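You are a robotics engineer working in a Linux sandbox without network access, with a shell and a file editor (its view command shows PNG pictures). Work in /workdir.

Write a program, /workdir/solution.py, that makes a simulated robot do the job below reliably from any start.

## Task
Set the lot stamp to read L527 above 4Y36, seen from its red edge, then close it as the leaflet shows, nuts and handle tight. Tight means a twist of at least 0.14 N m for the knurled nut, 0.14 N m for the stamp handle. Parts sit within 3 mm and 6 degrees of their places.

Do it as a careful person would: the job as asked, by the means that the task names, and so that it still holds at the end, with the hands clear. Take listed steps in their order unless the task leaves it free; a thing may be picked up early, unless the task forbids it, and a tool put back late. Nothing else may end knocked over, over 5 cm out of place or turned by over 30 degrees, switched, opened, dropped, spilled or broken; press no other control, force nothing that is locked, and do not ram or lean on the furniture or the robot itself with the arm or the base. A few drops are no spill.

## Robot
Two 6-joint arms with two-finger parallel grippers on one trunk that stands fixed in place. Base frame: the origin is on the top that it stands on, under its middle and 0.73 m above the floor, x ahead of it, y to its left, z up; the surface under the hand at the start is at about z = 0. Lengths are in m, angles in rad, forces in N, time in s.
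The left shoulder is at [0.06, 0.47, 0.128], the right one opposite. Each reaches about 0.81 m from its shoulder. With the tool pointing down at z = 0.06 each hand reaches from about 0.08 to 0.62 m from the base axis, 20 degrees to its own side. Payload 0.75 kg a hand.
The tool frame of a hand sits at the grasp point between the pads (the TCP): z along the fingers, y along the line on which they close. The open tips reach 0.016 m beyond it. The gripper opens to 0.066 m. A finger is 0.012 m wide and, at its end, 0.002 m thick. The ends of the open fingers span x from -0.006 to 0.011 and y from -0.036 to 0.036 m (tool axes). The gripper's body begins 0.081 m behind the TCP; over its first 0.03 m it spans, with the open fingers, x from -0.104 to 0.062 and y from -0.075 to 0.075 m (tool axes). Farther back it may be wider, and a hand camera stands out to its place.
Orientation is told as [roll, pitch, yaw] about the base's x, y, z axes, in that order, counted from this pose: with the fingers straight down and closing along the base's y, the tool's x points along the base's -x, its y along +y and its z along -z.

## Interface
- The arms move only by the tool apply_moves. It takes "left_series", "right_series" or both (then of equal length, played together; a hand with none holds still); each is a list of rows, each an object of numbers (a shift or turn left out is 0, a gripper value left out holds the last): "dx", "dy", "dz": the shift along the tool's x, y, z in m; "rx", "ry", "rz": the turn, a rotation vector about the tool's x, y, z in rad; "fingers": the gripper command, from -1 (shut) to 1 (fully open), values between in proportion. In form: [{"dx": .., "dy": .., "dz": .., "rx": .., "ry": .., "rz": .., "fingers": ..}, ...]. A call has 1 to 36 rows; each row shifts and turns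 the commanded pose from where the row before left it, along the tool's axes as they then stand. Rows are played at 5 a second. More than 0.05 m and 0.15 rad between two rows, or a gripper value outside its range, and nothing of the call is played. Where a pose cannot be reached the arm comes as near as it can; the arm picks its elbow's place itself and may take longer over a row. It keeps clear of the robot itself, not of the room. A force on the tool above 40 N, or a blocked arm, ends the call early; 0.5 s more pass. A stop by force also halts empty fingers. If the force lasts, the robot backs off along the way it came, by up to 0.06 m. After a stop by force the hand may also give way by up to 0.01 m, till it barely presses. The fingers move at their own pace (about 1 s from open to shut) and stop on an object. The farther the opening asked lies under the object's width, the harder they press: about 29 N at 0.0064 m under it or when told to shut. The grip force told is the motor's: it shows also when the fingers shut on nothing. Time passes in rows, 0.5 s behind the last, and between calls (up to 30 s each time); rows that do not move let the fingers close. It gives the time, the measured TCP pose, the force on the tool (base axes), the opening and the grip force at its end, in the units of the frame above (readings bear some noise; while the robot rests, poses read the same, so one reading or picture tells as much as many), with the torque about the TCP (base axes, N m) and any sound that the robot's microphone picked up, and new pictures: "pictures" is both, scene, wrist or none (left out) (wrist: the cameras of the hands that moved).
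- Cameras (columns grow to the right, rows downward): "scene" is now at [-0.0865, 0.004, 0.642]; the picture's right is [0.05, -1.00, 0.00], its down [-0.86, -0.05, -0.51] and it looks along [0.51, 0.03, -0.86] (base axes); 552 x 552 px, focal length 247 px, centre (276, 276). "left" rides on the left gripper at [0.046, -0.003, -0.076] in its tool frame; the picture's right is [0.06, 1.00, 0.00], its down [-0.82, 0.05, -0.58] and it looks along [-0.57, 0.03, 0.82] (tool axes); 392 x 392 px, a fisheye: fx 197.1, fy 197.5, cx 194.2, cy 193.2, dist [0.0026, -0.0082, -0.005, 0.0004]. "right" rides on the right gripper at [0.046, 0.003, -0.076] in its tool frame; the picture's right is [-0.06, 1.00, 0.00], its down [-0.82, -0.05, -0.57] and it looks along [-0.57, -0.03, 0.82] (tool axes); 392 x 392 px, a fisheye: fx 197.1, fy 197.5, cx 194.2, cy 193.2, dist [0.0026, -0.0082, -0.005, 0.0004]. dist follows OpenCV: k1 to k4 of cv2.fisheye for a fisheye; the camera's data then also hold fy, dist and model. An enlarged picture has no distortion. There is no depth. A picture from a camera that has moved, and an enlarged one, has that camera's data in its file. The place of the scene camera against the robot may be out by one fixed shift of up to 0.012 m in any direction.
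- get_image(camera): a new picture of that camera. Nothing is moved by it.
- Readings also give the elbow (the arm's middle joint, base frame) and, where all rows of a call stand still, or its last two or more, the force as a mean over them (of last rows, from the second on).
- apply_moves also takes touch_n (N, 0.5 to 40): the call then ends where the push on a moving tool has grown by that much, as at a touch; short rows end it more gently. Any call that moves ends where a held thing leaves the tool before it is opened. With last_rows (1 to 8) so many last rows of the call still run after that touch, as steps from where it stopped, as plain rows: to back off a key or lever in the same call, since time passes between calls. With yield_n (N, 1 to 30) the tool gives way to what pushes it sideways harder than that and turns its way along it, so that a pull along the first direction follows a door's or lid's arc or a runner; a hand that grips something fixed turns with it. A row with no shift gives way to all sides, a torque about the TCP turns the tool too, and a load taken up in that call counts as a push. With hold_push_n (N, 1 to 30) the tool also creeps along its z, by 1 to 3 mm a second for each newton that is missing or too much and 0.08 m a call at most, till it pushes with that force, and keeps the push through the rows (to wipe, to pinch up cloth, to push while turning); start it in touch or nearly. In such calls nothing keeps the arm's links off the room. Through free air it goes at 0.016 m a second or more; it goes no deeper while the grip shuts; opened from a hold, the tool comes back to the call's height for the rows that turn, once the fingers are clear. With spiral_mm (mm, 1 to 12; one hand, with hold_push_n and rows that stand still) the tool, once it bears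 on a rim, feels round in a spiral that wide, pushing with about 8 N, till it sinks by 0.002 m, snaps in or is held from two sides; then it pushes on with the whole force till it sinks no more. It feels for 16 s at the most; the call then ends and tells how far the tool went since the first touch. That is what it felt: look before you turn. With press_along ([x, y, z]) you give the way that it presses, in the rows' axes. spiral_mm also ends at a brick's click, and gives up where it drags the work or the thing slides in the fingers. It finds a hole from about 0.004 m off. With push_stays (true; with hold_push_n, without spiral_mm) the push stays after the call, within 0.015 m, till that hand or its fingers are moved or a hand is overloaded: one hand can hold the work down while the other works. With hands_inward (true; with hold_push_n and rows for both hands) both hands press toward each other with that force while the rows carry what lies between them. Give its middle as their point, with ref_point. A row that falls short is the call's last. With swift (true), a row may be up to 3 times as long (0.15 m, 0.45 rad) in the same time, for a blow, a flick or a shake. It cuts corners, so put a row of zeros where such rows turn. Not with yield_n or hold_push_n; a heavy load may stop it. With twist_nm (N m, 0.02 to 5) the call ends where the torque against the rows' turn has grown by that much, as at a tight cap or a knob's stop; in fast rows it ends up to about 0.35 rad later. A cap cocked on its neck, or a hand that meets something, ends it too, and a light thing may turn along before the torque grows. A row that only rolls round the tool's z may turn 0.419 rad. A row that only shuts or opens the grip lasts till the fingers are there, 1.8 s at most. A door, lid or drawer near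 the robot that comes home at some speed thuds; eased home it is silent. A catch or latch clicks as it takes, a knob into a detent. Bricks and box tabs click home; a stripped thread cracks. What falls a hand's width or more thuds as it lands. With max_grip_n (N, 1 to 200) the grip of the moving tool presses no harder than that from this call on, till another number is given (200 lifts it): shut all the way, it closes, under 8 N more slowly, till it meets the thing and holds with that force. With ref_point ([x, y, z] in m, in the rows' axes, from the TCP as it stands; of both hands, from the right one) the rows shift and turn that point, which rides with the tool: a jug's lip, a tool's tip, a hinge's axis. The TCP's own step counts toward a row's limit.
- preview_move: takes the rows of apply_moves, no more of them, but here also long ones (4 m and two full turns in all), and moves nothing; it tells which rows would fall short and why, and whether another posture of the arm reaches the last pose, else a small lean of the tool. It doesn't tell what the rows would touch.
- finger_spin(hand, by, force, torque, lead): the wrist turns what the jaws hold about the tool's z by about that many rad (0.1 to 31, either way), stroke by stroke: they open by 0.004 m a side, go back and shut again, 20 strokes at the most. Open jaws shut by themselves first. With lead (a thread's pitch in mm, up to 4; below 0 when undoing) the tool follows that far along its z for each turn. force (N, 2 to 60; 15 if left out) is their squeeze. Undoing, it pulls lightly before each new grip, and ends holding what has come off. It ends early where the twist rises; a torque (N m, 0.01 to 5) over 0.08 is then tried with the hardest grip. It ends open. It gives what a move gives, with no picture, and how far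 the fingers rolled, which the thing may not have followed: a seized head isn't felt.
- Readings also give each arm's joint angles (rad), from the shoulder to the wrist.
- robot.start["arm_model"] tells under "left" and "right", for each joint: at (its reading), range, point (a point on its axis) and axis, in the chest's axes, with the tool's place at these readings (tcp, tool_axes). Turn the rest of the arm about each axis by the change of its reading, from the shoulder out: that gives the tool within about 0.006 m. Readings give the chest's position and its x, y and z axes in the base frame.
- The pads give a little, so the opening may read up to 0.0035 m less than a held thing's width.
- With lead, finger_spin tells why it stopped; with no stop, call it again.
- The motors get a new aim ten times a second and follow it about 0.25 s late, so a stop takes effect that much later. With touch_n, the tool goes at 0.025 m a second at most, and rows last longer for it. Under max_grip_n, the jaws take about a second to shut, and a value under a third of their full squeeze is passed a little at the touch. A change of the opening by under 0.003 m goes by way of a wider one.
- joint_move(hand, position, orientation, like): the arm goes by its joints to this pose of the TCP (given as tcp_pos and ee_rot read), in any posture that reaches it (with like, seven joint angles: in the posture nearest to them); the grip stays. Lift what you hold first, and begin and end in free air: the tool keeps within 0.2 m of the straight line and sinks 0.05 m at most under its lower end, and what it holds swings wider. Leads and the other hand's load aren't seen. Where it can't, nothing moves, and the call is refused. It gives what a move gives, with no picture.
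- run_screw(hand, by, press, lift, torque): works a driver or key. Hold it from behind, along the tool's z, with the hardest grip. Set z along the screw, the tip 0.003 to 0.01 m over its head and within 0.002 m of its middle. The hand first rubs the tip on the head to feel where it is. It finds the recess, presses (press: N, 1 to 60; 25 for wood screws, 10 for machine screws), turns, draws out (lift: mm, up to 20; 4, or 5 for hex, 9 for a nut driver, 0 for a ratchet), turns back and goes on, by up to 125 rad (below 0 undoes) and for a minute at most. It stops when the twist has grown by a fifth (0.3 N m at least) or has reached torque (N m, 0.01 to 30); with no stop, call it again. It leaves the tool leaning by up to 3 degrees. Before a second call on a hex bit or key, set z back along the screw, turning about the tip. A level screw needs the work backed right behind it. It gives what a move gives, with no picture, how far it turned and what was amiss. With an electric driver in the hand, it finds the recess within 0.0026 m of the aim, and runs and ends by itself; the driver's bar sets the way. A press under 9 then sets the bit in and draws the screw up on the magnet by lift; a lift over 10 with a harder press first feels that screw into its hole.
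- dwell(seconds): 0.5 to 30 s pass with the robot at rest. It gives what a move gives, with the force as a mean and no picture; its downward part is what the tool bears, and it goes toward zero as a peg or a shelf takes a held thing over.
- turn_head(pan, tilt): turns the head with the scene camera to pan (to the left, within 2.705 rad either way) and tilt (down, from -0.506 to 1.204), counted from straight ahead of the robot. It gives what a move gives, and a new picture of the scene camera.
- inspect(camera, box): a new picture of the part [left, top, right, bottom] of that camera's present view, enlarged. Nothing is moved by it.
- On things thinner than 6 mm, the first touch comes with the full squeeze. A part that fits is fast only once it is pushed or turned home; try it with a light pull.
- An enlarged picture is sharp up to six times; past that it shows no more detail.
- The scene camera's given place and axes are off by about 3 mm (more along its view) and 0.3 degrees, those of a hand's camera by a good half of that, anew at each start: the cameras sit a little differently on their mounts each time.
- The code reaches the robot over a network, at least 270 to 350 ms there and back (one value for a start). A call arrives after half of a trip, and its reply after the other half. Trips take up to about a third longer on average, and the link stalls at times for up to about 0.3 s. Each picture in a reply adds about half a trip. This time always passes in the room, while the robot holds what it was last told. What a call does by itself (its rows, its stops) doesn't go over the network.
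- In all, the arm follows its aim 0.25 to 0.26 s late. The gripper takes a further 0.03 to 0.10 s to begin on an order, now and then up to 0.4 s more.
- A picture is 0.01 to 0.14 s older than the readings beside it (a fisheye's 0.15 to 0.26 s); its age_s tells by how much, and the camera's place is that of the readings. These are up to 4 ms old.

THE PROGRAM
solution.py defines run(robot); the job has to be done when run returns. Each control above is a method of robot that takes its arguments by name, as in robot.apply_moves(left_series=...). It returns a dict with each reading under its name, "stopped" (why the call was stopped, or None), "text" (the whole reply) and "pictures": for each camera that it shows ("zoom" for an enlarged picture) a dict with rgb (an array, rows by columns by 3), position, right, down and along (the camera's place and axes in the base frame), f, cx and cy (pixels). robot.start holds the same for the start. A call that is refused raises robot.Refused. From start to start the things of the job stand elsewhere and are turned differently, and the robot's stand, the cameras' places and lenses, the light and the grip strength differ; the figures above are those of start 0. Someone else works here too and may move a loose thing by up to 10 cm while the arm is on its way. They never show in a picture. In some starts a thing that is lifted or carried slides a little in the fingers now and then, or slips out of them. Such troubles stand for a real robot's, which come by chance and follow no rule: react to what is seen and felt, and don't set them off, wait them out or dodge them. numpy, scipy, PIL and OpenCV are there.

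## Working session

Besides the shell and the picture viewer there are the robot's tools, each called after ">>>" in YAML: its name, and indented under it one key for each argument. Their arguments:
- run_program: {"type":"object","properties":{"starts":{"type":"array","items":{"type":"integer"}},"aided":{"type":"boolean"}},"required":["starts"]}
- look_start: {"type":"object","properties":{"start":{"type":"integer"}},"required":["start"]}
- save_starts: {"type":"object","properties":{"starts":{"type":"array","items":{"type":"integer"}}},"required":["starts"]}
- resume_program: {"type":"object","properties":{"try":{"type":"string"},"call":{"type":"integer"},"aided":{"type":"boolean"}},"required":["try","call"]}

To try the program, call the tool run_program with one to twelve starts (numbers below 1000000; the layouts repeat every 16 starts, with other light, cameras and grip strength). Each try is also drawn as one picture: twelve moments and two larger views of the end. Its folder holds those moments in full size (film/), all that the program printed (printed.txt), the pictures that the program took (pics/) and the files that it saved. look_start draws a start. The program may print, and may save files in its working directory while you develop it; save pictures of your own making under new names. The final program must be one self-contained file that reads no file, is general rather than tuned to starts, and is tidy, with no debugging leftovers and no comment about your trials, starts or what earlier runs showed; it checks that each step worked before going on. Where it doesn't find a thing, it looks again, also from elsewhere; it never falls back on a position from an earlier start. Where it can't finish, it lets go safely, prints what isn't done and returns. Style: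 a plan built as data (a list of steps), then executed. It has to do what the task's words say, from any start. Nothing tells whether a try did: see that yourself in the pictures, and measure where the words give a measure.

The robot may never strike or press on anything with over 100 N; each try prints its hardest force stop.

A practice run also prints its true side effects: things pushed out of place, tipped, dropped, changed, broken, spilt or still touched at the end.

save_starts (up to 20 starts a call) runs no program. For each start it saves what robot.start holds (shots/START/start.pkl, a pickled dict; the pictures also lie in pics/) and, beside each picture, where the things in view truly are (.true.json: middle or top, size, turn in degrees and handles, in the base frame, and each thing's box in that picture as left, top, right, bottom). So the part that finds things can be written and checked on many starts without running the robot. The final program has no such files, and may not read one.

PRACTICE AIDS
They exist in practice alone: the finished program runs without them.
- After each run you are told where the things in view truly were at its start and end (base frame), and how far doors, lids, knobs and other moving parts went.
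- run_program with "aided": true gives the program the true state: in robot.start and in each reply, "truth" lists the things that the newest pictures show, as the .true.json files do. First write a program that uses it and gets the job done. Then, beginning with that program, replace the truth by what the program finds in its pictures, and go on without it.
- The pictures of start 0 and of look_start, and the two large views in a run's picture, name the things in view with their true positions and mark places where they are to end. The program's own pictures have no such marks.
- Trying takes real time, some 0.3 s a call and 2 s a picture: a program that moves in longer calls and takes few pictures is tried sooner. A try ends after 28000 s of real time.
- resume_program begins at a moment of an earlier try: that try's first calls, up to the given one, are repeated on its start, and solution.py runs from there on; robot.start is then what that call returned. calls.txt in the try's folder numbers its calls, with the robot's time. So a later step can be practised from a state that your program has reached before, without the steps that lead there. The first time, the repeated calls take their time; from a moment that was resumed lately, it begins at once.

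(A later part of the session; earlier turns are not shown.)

```bash
cd /workdir; cat $(ls -d runs/* | tail -1)/out.txt
```

```text
every row is in reach
left hand would fall short: row 1 (row 1: joint 5 at its end (1 is at the shoulder); short by 0.339 m and 0.0 rad; no clear posture reaches the last pose from here)
[-0.71 -0.17 -1.9 ] [ 0.59  0.13 -1.  ] [ 0.59  0.13 -1.  ] [0.68 0.22] sh [-0.11  0.33 -0.11]
[0.36 0.68 1.1 ] [ 1.36 -0.02 -0.3 ] [ 0.16 -0.22 -0.6 ] [0.28 0.19] ik [-0.19  0.08  0.2 ]
[-1.06 -1.12 -0.1 ] [ 0.04 -0.72  0.6 ] [ 0.04 -0.72  0.6 ] [0.76 0.33 0.33 0.32 0.37 0.17] sh [ 0.16 -0.21  0.6 ]
[ 0.29 -0.24  0.1 ] [-0.61  0.46  2.1 ] [-0.11  0.76 -1.1 ] [0.84 0.29 0.86 0.2 ] ik [ 0.26 -0.98  0.5 ]
[-0.68 -0.57  0.1 ] [ 1.82 -1.17  0.7 ] [-1.08  0.43 -0.6 ] [1.21 0.89 0.79 0.62 2.33 0.96 0.49 0.29] sh [-0.23  0.58  0.3 ]
[-1.4   0.29  0.4 ] [ 2.5  -0.41 -1.3 ] [-0.8   0.99 -1.3 ] [1.46 1.45 1.21 1.13 1.74 0.67 0.17] ik [-0.64  0.35  1.3 ]
[ 0.45 -0.03  0.3 ] [ 0.65 -0.23  1.2 ] [ 0.65 -0.23  1.2 ] [0.73 1.27 0.54 1.07 0.4  0.28 1.07 0.26] sh [ 0.09 -0.14  0.7 ]
[ 0.61 -1.    0.4 ] [-0.39  0.9  -0.5 ] [ 0.11  0.1  -1.2 ] [0.19] ik [-0.08  0.13  0.5 ]
[ 0.24  0.61 -0.6 ] [-0.36 -1.29  0.6 ] [ 0.24 -0.19 -0.3 ] [0.3  0.5  0.59 0.59 0.54 0.46 1.14 0.64] sh [-0.21  0.47  1.3 ]
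[ 1.07 -0.59  1.2 ] [-0.33  0.71 -2.2 ] [-0.23  0.61 -0.3 ] [0.87 0.82 0.42 0.98 0.75 0.96 0.96 0.3 ] ik [ 0.07 -1.23  0.6 ]
[ 0.75  0.27 -1.8 ] [ 0.85 -0.43  1.1 ] [-0.85 -0.13 -0.  ] [0.93 1.26 0.23] sh [-0.5  0.   1. ]
[-1.14  0.24  0.8 ] [ 0.06 -0.16 -1.2 ] [ 1.16  0.44 -1.2 ] [1.29 0.46 0.44 0.11] ik [-0.34 -0.63  0.7 ]
[-0.23 -1.12  0.2 ] [ 0.67  0.48 -0.2 ] [-0.33 -0.12  0.5 ] [0.41 0.22] sh [ 0.49 -0.63  0.51]
[ 0.95  2.26 -0.5 ] [ 0.25 -1.04  0.8 ] [-0.85  0.56  1.2 ] [0.91 0.6  0.6  0.55 0.52 0.51 0.2 ] ik [ 0.68 -0.48  0.2 ]
[[ 0.41 -4.53  2.62  3.83 -2.64 -1.49]
 [ 2.21 16.65  6.83  2.27  3.63  2.07]]
```

```bash
cd /workdir && ls -la . src dev && cat mk.sh && wc -l src/* dev/*.py
```

```text
.:
total 80
drwxr-xr-x  9 agent agent  4096 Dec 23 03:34 .
drwxr-xr-x 22 root  root   4096 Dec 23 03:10 ..
drwxr-xr-x  2 agent agent  4096 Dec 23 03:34 __pycache__
drwxr-xr-x  2 agent agent  4096 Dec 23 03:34 dev
-rwxr-xr-x  1 agent agent    96 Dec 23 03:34 mk.sh
-rw-r--r--  1 agent agent   625 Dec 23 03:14 mont.py
drwxr-xr-x  2 agent agent  4096 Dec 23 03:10 pics
drwxr-xr-x 18 agent agent  4096 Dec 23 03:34 runs
drwxr-xr-x 18 agent agent  4096 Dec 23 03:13 shots
-rw-r--r--  1 agent agent 26801 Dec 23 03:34 solution.py
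drwxr-xr-x  2 agent agent  4096 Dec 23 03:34 src
drwxr-xr-x  3 agent agent  4096 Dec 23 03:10 start0
-rw-r--r--  1 agent agent   481 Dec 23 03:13 tab.py

dev:
total 64
drwxr-xr-x 2 agent agent 4096 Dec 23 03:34 .
drwxr-xr-x 9 agent agent 4096 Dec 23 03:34 ..
-rw-r--r-- 1 agent agent 2719 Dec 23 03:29 data.py
-rw-r--r-- 1 agent agent 1127 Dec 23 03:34 e1.py
-rw-r--r-- 1 agent agent 1092 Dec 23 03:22 lib.py
-rw-r--r-- 1 agent agent 1204 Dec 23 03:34 logw.py
-rw-r--r-- 1 agent agent 1747 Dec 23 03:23 shapeopt.py
-rw-r--r-- 1 agent agent 1232 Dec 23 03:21 t1.py
-rw-r--r-- 1 agent agent 1238 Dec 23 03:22 t2.py
-rw-r--r-- 1 agent agent  832 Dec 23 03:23 t3.py
-rw-r--r-- 1 agent agent  629 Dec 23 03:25 t4.py
-rw-r--r-- 1 agent agent 2175 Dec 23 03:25 t5.py
-rw-r--r-- 1 agent agent 1197 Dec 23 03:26 t6.py
-rw-r--r-- 1 agent agent  976 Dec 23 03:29 t7.py
-rw-r--r-- 1 agent agent  838 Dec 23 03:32 t8.py
-rw-r--r-- 1 agent agent 2056 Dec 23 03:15 x_base.py

src:
total 44
drwxr-xr-x 2 agent agent  4096 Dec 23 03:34 .
drwxr-xr-x 9 agent agent  4096 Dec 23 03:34 ..
-rw-r--r-- 1 agent agent  1673 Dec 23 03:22 a_geom.py
-rw-r--r-- 1 agent agent  4195 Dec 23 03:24 b_shapes.py
-rw-r--r-- 1 agent agent  8476 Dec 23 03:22 c_view.py
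-rw-r--r-- 1 agent agent 10126 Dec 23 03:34 d_arm.py
#!/bin/sh
cd /workdir; cat src/*.py "$@" > solution.py; python3 -m py_compile solution.py; date
   80 src/a_geom.py
   82 src/b_shapes.py
  166 src/c_view.py
  227 src/d_arm.py
   46 dev/data.py
   24 dev/e1.py
   20 dev/lib.py
   27 dev/logw.py
   29 dev/shapeopt.py
   23 dev/t1.py
   23 dev/t2.py
   13 dev/t3.py
   14 dev/t4.py
   38 dev/t5.py
   24 dev/t6.py
   17 dev/t7.py
   16 dev/t8.py
   39 dev/x_base.py
  908 total
```

```bash
cd /workdir && cat src/a_geom.py src/b_shapes.py src/c_view.py
```

```text
import itertools

import cv2
import numpy as np
from scipy import ndimage
from scipy.spatial import cKDTree
from scipy.spatial.transform import Rotation

MM = 0.001
DEG = np.pi / 180
X, Y, Z = np.eye(3)


# ---------------------------------------------------------------- poses

def pose(position=(0, 0, 0), axes=None):
    T = np.eye(4)
    T[:3, 3] = position
    if axes is not None:
        T[:3, :3] = axes
    return T


def rot(vector):
    return cv2.Rodrigues(np.asarray(vector, float))[0]


def rotvec(axes):
    return Rotation.from_matrix(axes[:3, :3]).as_rotvec()


def inv(T):
    return pose(-T[:3, :3].T @ T[:3, 3], T[:3, :3].T)


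def carry(T, points):
    return np.asarray(points) @ T[:3, :3].T + T[:3, 3]


def norm(vector):
    return np.linalg.norm(vector, axis=-1)


def unit(vector):
    return vector / np.maximum(norm(vector), 1e-12)[..., None]


def wrap(angle):
    return (angle + np.pi) % (2 * np.pi) - np.pi


def nudged(T, change):
    """T shifted and turned about its own origin by a six-vector in the outer axes."""
    return pose(T[:3, 3] + change[:3], rot(change[3:]) @ T[:3, :3])


def gap(T, start):
    """The six-vector that nudges start into T."""
    return np.r_[T[:3, 3] - start[:3, 3], rotvec(T[:3, :3] @ start[:3, :3].T)]


def raised(T, height):
    return pose(height * Z) @ T


def yaw_of(T):
    return np.arctan2(T[1, 0], T[0, 0])


def flat(position, yaw):
    return pose(position, rot(yaw * Z))


def angle_between(a, b):
    return np.arctan2(norm(np.cross(a, b)), a @ b)


def swing(a, b):
    """The shortest turn that takes direction a to direction b."""
    return rot(unit(np.cross(a, b)) * angle_between(a, b))


# ---------------------------------------------------------------- shapes of the parts

class Shape:
    """A rigid body of boxes, box-shaped cuts and turned profiles, given in millimetres."""

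    RAY = np.r_[0.3, 0.7, 1.2, 2, 3, 4, np.arange(5.5, 30, 2), np.arange(31, 75, 4)] * MM

    def __init__(self, boxes=(), cuts=(), turned=(), bores=(), spacing=2.0):
        self.spacing = spacing * MM
        self.boxes = [np.array(b, float) * MM for b in boxes]
        self.cuts = [np.array(b, float) * MM for b in cuts]
        self.turned = [(np.array(at, float) * MM, np.array(rz, float) * MM) for at, rz in turned]
        edges = [edge for box in self.boxes + self.cuts for edge in self.box_edges(box)]
        edges += [self.ring(at, r, z) for at, profile in self.turned for r, z in profile]
        edges += [self.ring(np.array(at) * MM, r * MM, z * MM) for at, r, z in bores]
        self.points, self.tangents = (np.concatenate(part) for part in zip(*edges))
        self.low, self.high = self.points.min(0), self.points.max(0)
        self.middle = (self.low + self.high) / 2
        self.corners = np.array(list(itertools.product(*zip(self.low, self.high))))

    def line(self, a, b):
        count = max(1, round(norm(b - a) / self.spacing))
        share = (np.arange(count)[:, None] + 0.5) / count
        return a + share * (b - a), np.tile(unit(b - a), (count, 1))

    def ring(self, at, radius, z):
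        count = max(12, round(2 * np.pi * radius / self.spacing))
        angle = np.arange(count)[:, None] * 2 * np.pi / count
        return (np.r_[at, z] + radius * (np.cos(angle) * X + np.sin(angle) * Y),
                np.cos(angle) * Y - np.sin(angle) * X)

    def box_edges(self, box):
        corners = np.array(list(itertools.product(*box.T)))
        return [self.line(a, b) for a, b in itertools.combinations(corners, 2)
                if np.count_nonzero(a != b) == 1]

    def solid(self, points, margin=-0.02 * MM):
        x, y, z = np.moveaxis(points, -1, 0)

        def within(box, extra):
            (x0, y0, z0), (x1, y1, z1) = box[0] - extra, box[1] + extra
            return (x > x0) & (x < x1) & (y > y0) & (y < y1) & (z > z0) & (z < z1)

        inside = np.zeros(x.shape, bool)
        for box in self.boxes:
            inside |= within(box, margin)
        for cut in self.cuts:
            inside &= ~within(cut, np.array([-margin, -margin, 1]))
        for at, profile in self.turned:
            radius = np.interp(z, profile[:, 1], profile[:, 0])
            inside |= ((np.hypot(x - at[0], y - at[1]) < radius + margin)
                       & (z > profile[0, 1] - margin) & (z < profile[-1, 1] + margin))
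        return inside

    def hides(self, points, eye, margin=-0.02 * MM):
        rays = points[:, None] + self.RAY[:, None] * unit(eye - points)[:, None]
        near = np.all((rays > self.low - 3 * MM) & (rays < self.high + 3 * MM), axis=-1)
        near[near] = self.solid(rays[near], margin)
        return near.any(1)

    def outline(self, eye):
        """Points and tangents of the edges and rims that show from eye."""
        edges = [(self.points, self.tangents)]
        for at, profile in self.turned:
            toward = eye[:2] - at
            for (r0, z0), (r1, z1) in zip(profile, profile[1:]):
                cosine = (r0 + (r1 - r0) / (z1 - z0) * (eye[2] - z0)) / max(norm(toward), 1e-9)
                for side in (-1, 1) if abs(cosine) < 1 else ():
                    angle = np.arctan2(toward[1], toward[0]) + side * np.arccos(cosine)
                    out = np.cos(angle) * X + np.sin(angle) * Y
                    edges.append(self.line(np.r_[at, z0] + r0 * out, np.r_[at, z1] + r1 * out))
        points, tangents = (np.concatenate(part) for part in zip(*edges))
        shown = ~self.hides(points, eye)
        return points[shown], tangents[shown]


POCKETS = [(x, y) for y in (22, -22) for x in (-34.5, -11.5, 11.5, 34.5)]
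FRAME = Shape(boxes=[[(-76, -43, 0), (76, 43, 9)], [(-76, -45.9, 0), (76, -43, 9)]],
              cuts=[[(x - 7.65, y - 9.65, 0), (x + 7.65, y + 9.65, 9)] for x, y in POCKETS],
              turned=[((x, 0), [(3, 9), (3, 42), (2.1, 43)]) for x in (-62, 62)], spacing=3)


# ---------------------------------------------------------------- fitting shapes to pictures

def camera_pose(picture):
    axes = np.stack([picture["right"], picture["down"], picture["along"]], axis=1)
    u, _, vt = np.linalg.svd(axes)
    return pose(picture["position"], u @ vt)


def sample(image, pixels):
    """Bilinear values of an image at an array of (column, row) pairs."""
    pixels = np.asarray(pixels, np.float32)
    table = pixels.reshape(-1, pixels.shape[-2], 2)
    values = np.concatenate([cv2.remap(image, table[i:i + 30000], None, cv2.INTER_LINEAR,
                                       borderMode=cv2.BORDER_REPLICATE)
                             for i in range(0, len(table), 30000)])
    return values.reshape(pixels.shape[:-1] + image.shape[2:])


class View:
    """An undistorted picture with its camera's pose, and the pixels that can be trusted."""

    def __init__(self, picture, camera, blur=0.8):
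        self.camera = camera
        self.rgb = picture["rgb"].astype(np.float32)
        self.f = picture["f"]
        self.centre = np.array([picture["cx"], picture["cy"]]) - 0.5
        self.blur = blur
        self.smooth = cv2.GaussianBlur(self.rgb, (0, 0), blur)
        self.clear = np.zeros(self.rgb.shape[:2], np.uint8)
        self.clear[3:-3, 3:-3] = 1

    @property
    def eye(self):
        return self.camera[:3, 3]

    def project(self, points):
        local = carry(inv(self.camera), points)
        return self.centre + self.f * local[..., :2] / np.maximum(local[..., 2:], 1e-3)

    def ground(self, pixel, z):
        """The point at height z that shows at a pixel."""
        ray = self.camera[:3, :3] @ np.r_[(pixel - self.centre) / self.f, 1]
        return self.eye + ray * (z - self.eye[2]) / min(ray[2], -1e-3)

    def scale(self, point):
        """Pixels to the metre at a point."""
        return self.f / max(carry(inv(self.camera), point)[2], 0.01)

    def shows(self, pixels):
        height, width = self.clear.shape
        index = np.clip(np.rint(pixels), 0, [width - 1, height - 1]).astype(int)
        return self.clear[index[..., 1], index[..., 0]] > 0

    def colours(self, points):
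        return sample(self.smooth, self.project(points))

    def outline(self, shape, T, others=()):
        """A shape's visible edge points in its own axes, with their pixels and edge normals."""
        points, tangents = shape.outline(carry(inv(T), self.eye))
        shown = self.shows(self.project(carry(T, points)))
        for other, where in others:
            back = inv(where)
            shown[shown] = ~other.hides(carry(back @ T, points[shown]), carry(back, self.eye), 0.8 * MM)
        points, tangents = points[shown], tangents[shown]
        pixels = self.project(carry(T, points))
        along = unit(self.project(carry(T, points + 0.1 * MM * tangents)) - pixels)
        return points, pixels, along[:, ::-1] * [-1, 1]

    def edges_across(self, pixels, normals, reach):
        """Offsets and strengths of the picture's edges along each normal."""
        steps = np.arange(-np.ceil(reach) - 2, np.ceil(reach) + 3)
        line = pixels[:, None] + steps[:, None] * normals[:, None]
        aside = 1.5 * self.blur * normals[:, None, ::-1] * [-1, 1]
        profile = sum(sample(self.smooth, line + k * aside) for k in (-1, 0, 1)) / 3
        slope = norm(profile[:, 2:] - profile[:, :-2])
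        before, here, after = slope[:, :-2], slope[:, 1:-1], slope[:, 2:]
        peak = (here > before) & (here >= after) & self.shows(line[:, 2:-2])
        offsets = steps[2:-2] + peak * 0.5 * (after - before) / np.maximum(2 * here - before - after, 1e-6)
        contrast = here * self.blur / (profile[:, 2:-2].mean(-1) + 30)
        return offsets, peak * np.clip((contrast - FAINT_EDGE) / CLEAR_EDGE, 0, 1)


FAINT_EDGE, CLEAR_EDGE = 0.03, 0.10


class Fit:
    """A shape's pose as fitted, what the picture alone tells of it, and how well it matched."""

    def __init__(self, T, information=None, match=0.0, count=0):
        self.pose, self.information, self.match, self.count = T, information, match, count


def uncrowded(pixels, normals, distance):
    """False for edge points with a second, parallel edge too near to be told apart."""
    pairs = cKDTree(pixels).query_pairs(3 * distance, output_type="ndarray")
    a, b = pairs.T
    across = np.abs(np.sum((pixels[b] - pixels[a]) * normals[a], axis=1))
    parallel = np.abs(np.sum(normals[a] * normals[b], axis=1)) > 0.995
    alone = np.ones(len(pixels), bool)
    alone[pairs[parallel & (across > 0.25 * distance) & (across < distance)].ravel()] = False
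    return alone


def refine(view, shape, start, spread, others=(), reach=4.0, prior=None):
    """Pull a shape onto the picture's edges; spread says how far it may be from the prior pose."""
    T, prior = start, start if prior is None else prior
    stiffness = np.diag(np.asarray(spread, float) ** -2.0) if np.ndim(spread) == 1 else np.linalg.inv(spread)
    fine = 0.7 * view.blur
    for width in np.geomspace(max(reach / 2, fine), fine, 4).tolist() + [fine]:
        points, pixels, normals = view.outline(shape, T, others)
        if len(points) < 12:
            return Fit(T)
        offsets, strength = view.edges_across(pixels, normals, 2.5 * width)
        trust = np.where(uncrowded(pixels, normals, 3.5 * view.blur), 1, 0.15)
        rows = np.arange(len(points))
        for _ in range(4):
            world = carry(T, points)
            now = view.project(world)
            misses = offsets - np.sum((now - pixels) * normals, axis=1)[:, None]
            weights = strength / (1 + (misses / (1.5 * width)) ** 2) ** 2
            best = weights.argmax(1)
            miss, weight = misses[rows, best], weights[rows, best]
            pull = np.stack([np.sum((view.project(world + 1e-5 * axis) - now) * normals, axis=1)
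                             for axis in (X, Y, Z)], axis=1) / 1e-5
            jacobian = np.hstack([pull, np.cross(world - T[:3, 3], pull)])
            weighted = jacobian.T * (trust * weight / (2 * width) ** 2)
            information = weighted @ jacobian
            T = nudged(T, np.linalg.solve(information + stiffness, weighted @ miss - stiffness @ gap(T, prior)))
    return Fit(T, information, np.average(weight, weights=trust), len(points))


def sweep(view, shape, poses, reach, others=(), keep=1):
    """The best matches of a shape's outline, each pose being slid up to reach across the picture."""
    middle = carry(poses[0], shape.middle)
    scale = view.scale(middle)
    shrink = min(1.0, 1 / (scale * 0.45 * shape.spacing))
    slide = int(np.ceil(reach * scale * shrink))
    outlines = [view.outline(shape, T, others)[1:] for T in poses]
    if min(len(pixels) for pixels, _ in outlines) < 12:
        return []
    everything = np.concatenate([pixels for pixels, _ in outlines])
    corner = everything.min(0) - (slide + 2) / shrink
    width, height = (np.ptp(everything, axis=0) * shrink + 2 * slide + 6).astype(int)
    grid = corner + np.stack(np.meshgrid(np.arange(width), np.arange(height)), axis=-1) / shrink
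    patch = sum(sample(view.smooth, grid + np.array(o) / shrink) for o in itertools.product((-0.3, 0.3), repeat=2))
    patch = np.log(patch / 4 + 30)
    slopes = np.stack([cv2.Sobel(patch, -1, 1, 0), cv2.Sobel(patch, -1, 0, 1)], axis=-1) / 4
    power = np.sqrt(np.sum(slopes ** 2, axis=(-1, -2))) + 1e-6
    shown = view.shows(grid)
    maps = []
    for angle in np.arange(12) * np.pi / 12:
        agree = (norm(slopes @ np.float32([np.cos(angle), np.sin(angle)])) / power) ** 8
        maps.append(cv2.GaussianBlur(np.where(shown, agree * power ** 2 / (power ** 2 + 0.15 ** 2), np.float32(0.2)), (0, 0), 0.6))
    windows = np.lib.stride_tricks.sliding_window_view(np.stack(maps), (2 * slide + 1,) * 2, axis=(1, 2))
    found = []
    for T, (pixels, normals) in zip(poses, outlines):
        column, row = (np.rint((pixels - corner) * shrink).astype(int) - slide).T
        way = np.rint(np.arctan2(normals[:, 1], normals[:, 0]) * 12 / np.pi).astype(int) % 12
        score = windows[way, row, column].mean(0)
        middle = carry(T, shape.middle)
        for v, u in np.argwhere((score == ndimage.maximum_filter(score, 7)) & (score > 0.85 * score.max())):
            there = view.ground(view.project(middle) + (np.array([u, v]) - slide) / shrink, middle[2])
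            found.append((score[v, u], pose(there - middle) @ T))
    return sorted(found, key=lambda entry: -entry[0])[:keep]
```

```bash
cd /workdir && cat src/d_arm.py
```

```text
# ---------------------------------------------------------------- the arms

DOWN = np.diag([-1.0, 1.0, -1.0])
FULL_OPENING = 0.066


class Linkage:
    """The kinematics of one arm, from the model that the robot gives of itself."""

    JOINTS = [0, 1, 3, 4, 5, 6]

    def __init__(self, model, chest):
        self.axes = unit(np.array(model["axis"])[self.JOINTS])
        self.points = np.array(model["point"])[self.JOINTS] + chest
        self.limits = np.array(model["range"])[self.JOINTS]
        self.tool = pose(model["tcp"] + chest, Rotation.from_matrix(np.array(model["tool_axes"]).T).as_matrix())
        self.tool, self.points, self.axes = self.chain(-np.array(model["at"])[self.JOINTS])
        self.shoulder, elbow, wrist = self.points[[1, 2, 4]]
        self.upper, self.fore = elbow - self.shoulder, wrist - elbow
        self.wrist = carry(inv(self.tool), wrist)

    def chain(self, q):
        T, points, axes = np.eye(4), [], []
        for angle, point, axis in zip(q, self.points, self.axes):
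            points.append(carry(T, point))
            axes.append(T[:3, :3] @ axis)
            turn = rot(angle * axis)
            T = T @ pose(point - turn @ point, turn)
        return T @ self.tool, np.array(points), np.array(axes)

    def forward(self, q):
        return self.chain(q)[0]

    def jacobian(self, q, point=None):
        T, points, axes = self.chain(q)
        return np.hstack([np.cross(axes, (T[:3, 3] if point is None else point) - points), axes]).T

    def slack(self, T):
        """How much farther the wrist could be stretched from the shoulder."""
        return norm(self.upper) + norm(self.fore) - norm(carry(T, self.wrist) - self.shoulder)

    def rough(self, T):
        """The elbow-up joint angles for a tool pose, in closed form."""
        x, y, z = carry(T, self.wrist) - self.shoulder
        a, b, span = norm(self.upper), norm(self.fore), norm([x, y, z])
        rise = np.arctan2(z, np.hypot(x, y))
        upper = rise + np.arccos(np.clip((a * a + span * span - b * b) / (2 * a * span), -1, 1))
        fore = rise - np.arccos(np.clip((b * b + span * span - a * a) / (2 * b * span), -1, 1))
        q = np.zeros(6)
        q[0] = np.arctan2(y, x) * np.sign(self.axes[0, 2])
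        q[1] = np.arctan2(self.upper[2], self.upper[0]) - upper
        q[2] = np.arctan2(self.fore[2], self.fore[0]) - fore - q[1]
        along = unit(self.fore)
        basis = np.stack([along, Y, np.cross(along, Y)], axis=1)
        arm = rot(q[0] * self.axes[0]) @ rot((q[1] + q[2]) * Y)
        hand = basis.T @ arm.T @ T[:3, :3] @ self.tool[:3, :3].T @ basis
        q[3] = np.arctan2(hand[1, 0], -hand[2, 0]) * np.sign(self.axes[3] @ along)
        q[4] = np.arccos(np.clip(hand[0, 0], -1, 1))
        q[5] = np.arctan2(hand[0, 1], hand[0, 2]) * np.sign(self.axes[5] @ along)
        return q

    def inverse(self, T):
        q = self.rough(T)
        for _ in range(2):
            jacobian = self.jacobian(q)
            q += np.linalg.solve(jacobian.T @ jacobian + 1e-5 * np.eye(6), jacobian.T @ gap(T, self.forward(q)))
        return q


class Friction:
    """Tracks by how much each joint's command has to lead it: an offset and a half-width."""

    def __init__(self):
        self.state = np.array([[0, 0, 0, 0, 0, 0], [2.5, 15, 6.3, 2.2, 3.4, 2.6]]).T * 1e-3
        self.doubt = np.array([np.diag([8e-3, 0.2 * width]) ** 2 for width in self.state[:, 1]])

    def lead(self, direction, reach):
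        offset, width = self.state.T.copy()
        offset[1] -= 0.05 * (reach - 0.35)
        width[1] += 0.02 * (reach - 0.35)
        return offset + direction * width

    def forget(self, amount):
        self.doubt[:, 0, 0] += np.square(amount)

    def learn(self, direction, reach, seen, moved):
        surprise = seen - self.lead(direction, reach)
        for j in np.flatnonzero(moved):
            row = np.array([1, direction[j]])
            gain = self.doubt[j] @ row / (row @ self.doubt[j] @ row + 1.6e-3 ** 2)
            self.state[j] += gain * surprise[j]
            self.doubt[j] -= np.outer(gain, row @ self.doubt[j])


class Arm:
    """One arm with its camera. Poses are true ones: the readings mended by the calibration."""

    def __init__(self, robot, name):
        self.robot, self.name = robot, name
        start = robot.start
        self.links = Linkage(start["arm_model"][name], np.array(start["chest position"]))
        self.friction = Friction()
        self.offsets = np.zeros(6)
        self.calibrated = False
        self.take(start)
        self.command = self.reading
        self.lens = start["pictures"][name]
        self.read_mount = self.mount = inv(self.reading) @ camera_pose(self.lens)
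        self.held, self.grip = None, None

    def take(self, reply):
        def value(key):
            return np.array(reply[f"{self.name}_{key}"])

        self.reply = reply
        self.reading = pose(value("tcp_pos"), Rotation.from_euler("xyz", value("ee_rot")).as_matrix() @ DOWN)
        self.opening = float(value("gripper_width"))
        self.q = self.links.inverse(self.reading)

    @property
    def tool(self):
        return self.links.forward(self.q + self.offsets)

    def joints_for(self, T):
        return self.links.inverse(T) - self.offsets

    def reach_at(self, q):
        return norm((self.links.chain(q)[1][4] - self.links.shoulder)[:2])

    def reaches(self, T, margin=1.0):
        q = self.links.rough(T) - self.offsets
        low, high = self.links.limits.T
        return (self.links.slack(T) > 0.012 * margin and abs(q[3]) < 2.2 and q[4] > 0.25
                and np.all((q > low + 0.1 * margin) & (q < high - 0.1 * margin)))

    def send(self, commands, opening=None, rest=0, **options):
        """Play commanded poses as rows, then rest for some rows."""
        rows = []
        for target in commands:
            start, way = self.command, gap(target, self.command)
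            count = int(max(norm(way[:3]) / 0.048, norm(way[3:]) / 0.145)) + 1
            for i in range(count):
                following = nudged(start, way * (i + 1) / count)
                step = inv(self.command) @ following
                rows.append(dict(zip(("dx", "dy", "dz", "rx", "ry", "rz"), map(float, gap(step, np.eye(4))))))
                self.command = following
        rows += [{} for _ in range(rest)]
        if opening is not None:
            rows[0]["fingers"] = float(np.clip(2 * opening / FULL_OPENING - 1, -1, 1))
        for i in range(0, len(rows), 36):
            self.take(self.robot.apply_moves(**{f"{self.name}_series": rows[i:i + 36]}, **options))
            if self.reply["stopped"]:
                self.lose_command()
                raise Setback(f"the {self.name} arm stopped: {self.reply['stopped']}")

    def lose_command(self):
        self.command = self.reading
        self.friction.state[:, 0] = 0
        self.friction.forget(0.015)

    def drive(self, postures, free=True, rest=1, **options):
        """Follow joint postures, with the command leading each joint by its friction."""
        start = last = self.q
        direction, commands = np.zeros(6), []
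        for q in postures:
            moving = np.abs(q - last) > 0.6e-3
            direction, last = np.where(moving, np.sign(q - last), direction), np.where(moving, q, last)
            aim = last + self.friction.lead(direction, self.reach_at(q))
            commands.append(self.links.forward(aim))
        self.send(commands, rest=rest, **options)
        travel = np.abs(last - start)
        self.friction.forget(np.minimum(0.7e-3 + 0.02 * travel.max(), 4e-3) * (direction != 0))
        if free:
            self.friction.learn(direction, self.reach_at(self.q), aim - self.q, direction != 0)

    def line(self, target, step=0.015, start=None):
        start = self.tool if start is None else start
        way = gap(target, start)
        count = int(max(norm(way[:3]) / step, norm(way[3:]) / 0.1)) + 1
        shares = np.r_[0.15, np.arange(1, count + 1)] / count
        return [nudged(start, way * share) for share in shares]

    def follow(self, poses, **options):
        self.drive([self.joints_for(T) for T in poses], **options)

    def go(self, target, step=0.015, **options):
        self.follow(self.line(target, step), **options)

    def settle(self, target, within=0.8 * MM, tries=3):
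        for _ in range(tries):
            miss = gap(target, self.tool)
            if norm(miss[:2]) < within and abs(miss[2]) < 1.5 * within and norm(miss[3:]) < 0.7 * DEG:
                break
            self.follow([target])

    def trim(self, point, shift):
        """Shift a point of the tool a little sideways with the two fine wrist joints alone."""
        change = np.zeros(6)
        change[3:5] = np.linalg.solve(self.links.jacobian(self.q, point)[:2, 3:5], shift[:2])
        self.drive([self.q + change], rest=0)

    def set_fingers(self, opening, **options):
        self.send([], opening=opening, rest=2, **options)

    def look(self, points, margin=12):
        """An enlarged picture of this hand's camera that frames the given points."""
        local = carry(inv(self.tool @ self.mount), points)
        off_axis = np.minimum(np.arctan2(norm(local[:, :2]), local[:, 2]), 52 * DEG)
        pixels = [self.lens["cx"], self.lens["cy"]] + self.lens["f"] * unit(local[:, :2]) * off_axis[:, None]
        size = len(self.lens["rgb"])
        half = np.clip(np.ptp(pixels, axis=0).max() / 2 + margin, size / 10, 0.31 * size)
        middle = np.clip((pixels.min(0) + pixels.max(0)) / 2, 0.07 * size + half, 0.93 * size - half)
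        box = [int(v) for v in np.r_[middle - half, middle + half]]
        picture = self.robot.inspect(camera=self.name, box=box)["pictures"]["zoom"]
        self.reading = camera_pose(picture) @ inv(self.read_mount)
        self.q = self.links.inverse(self.reading)
        return View(picture, self.tool @ self.mount, blur=1.0)


class Setback(Exception):
    """A step did not go as meant; it can be tried again after a fresh look."""


def pointing(position, yaw, lean=(0, 0, 0)):
    return pose(position, rot(lean) @ rot(yaw * Z) @ DOWN)
```

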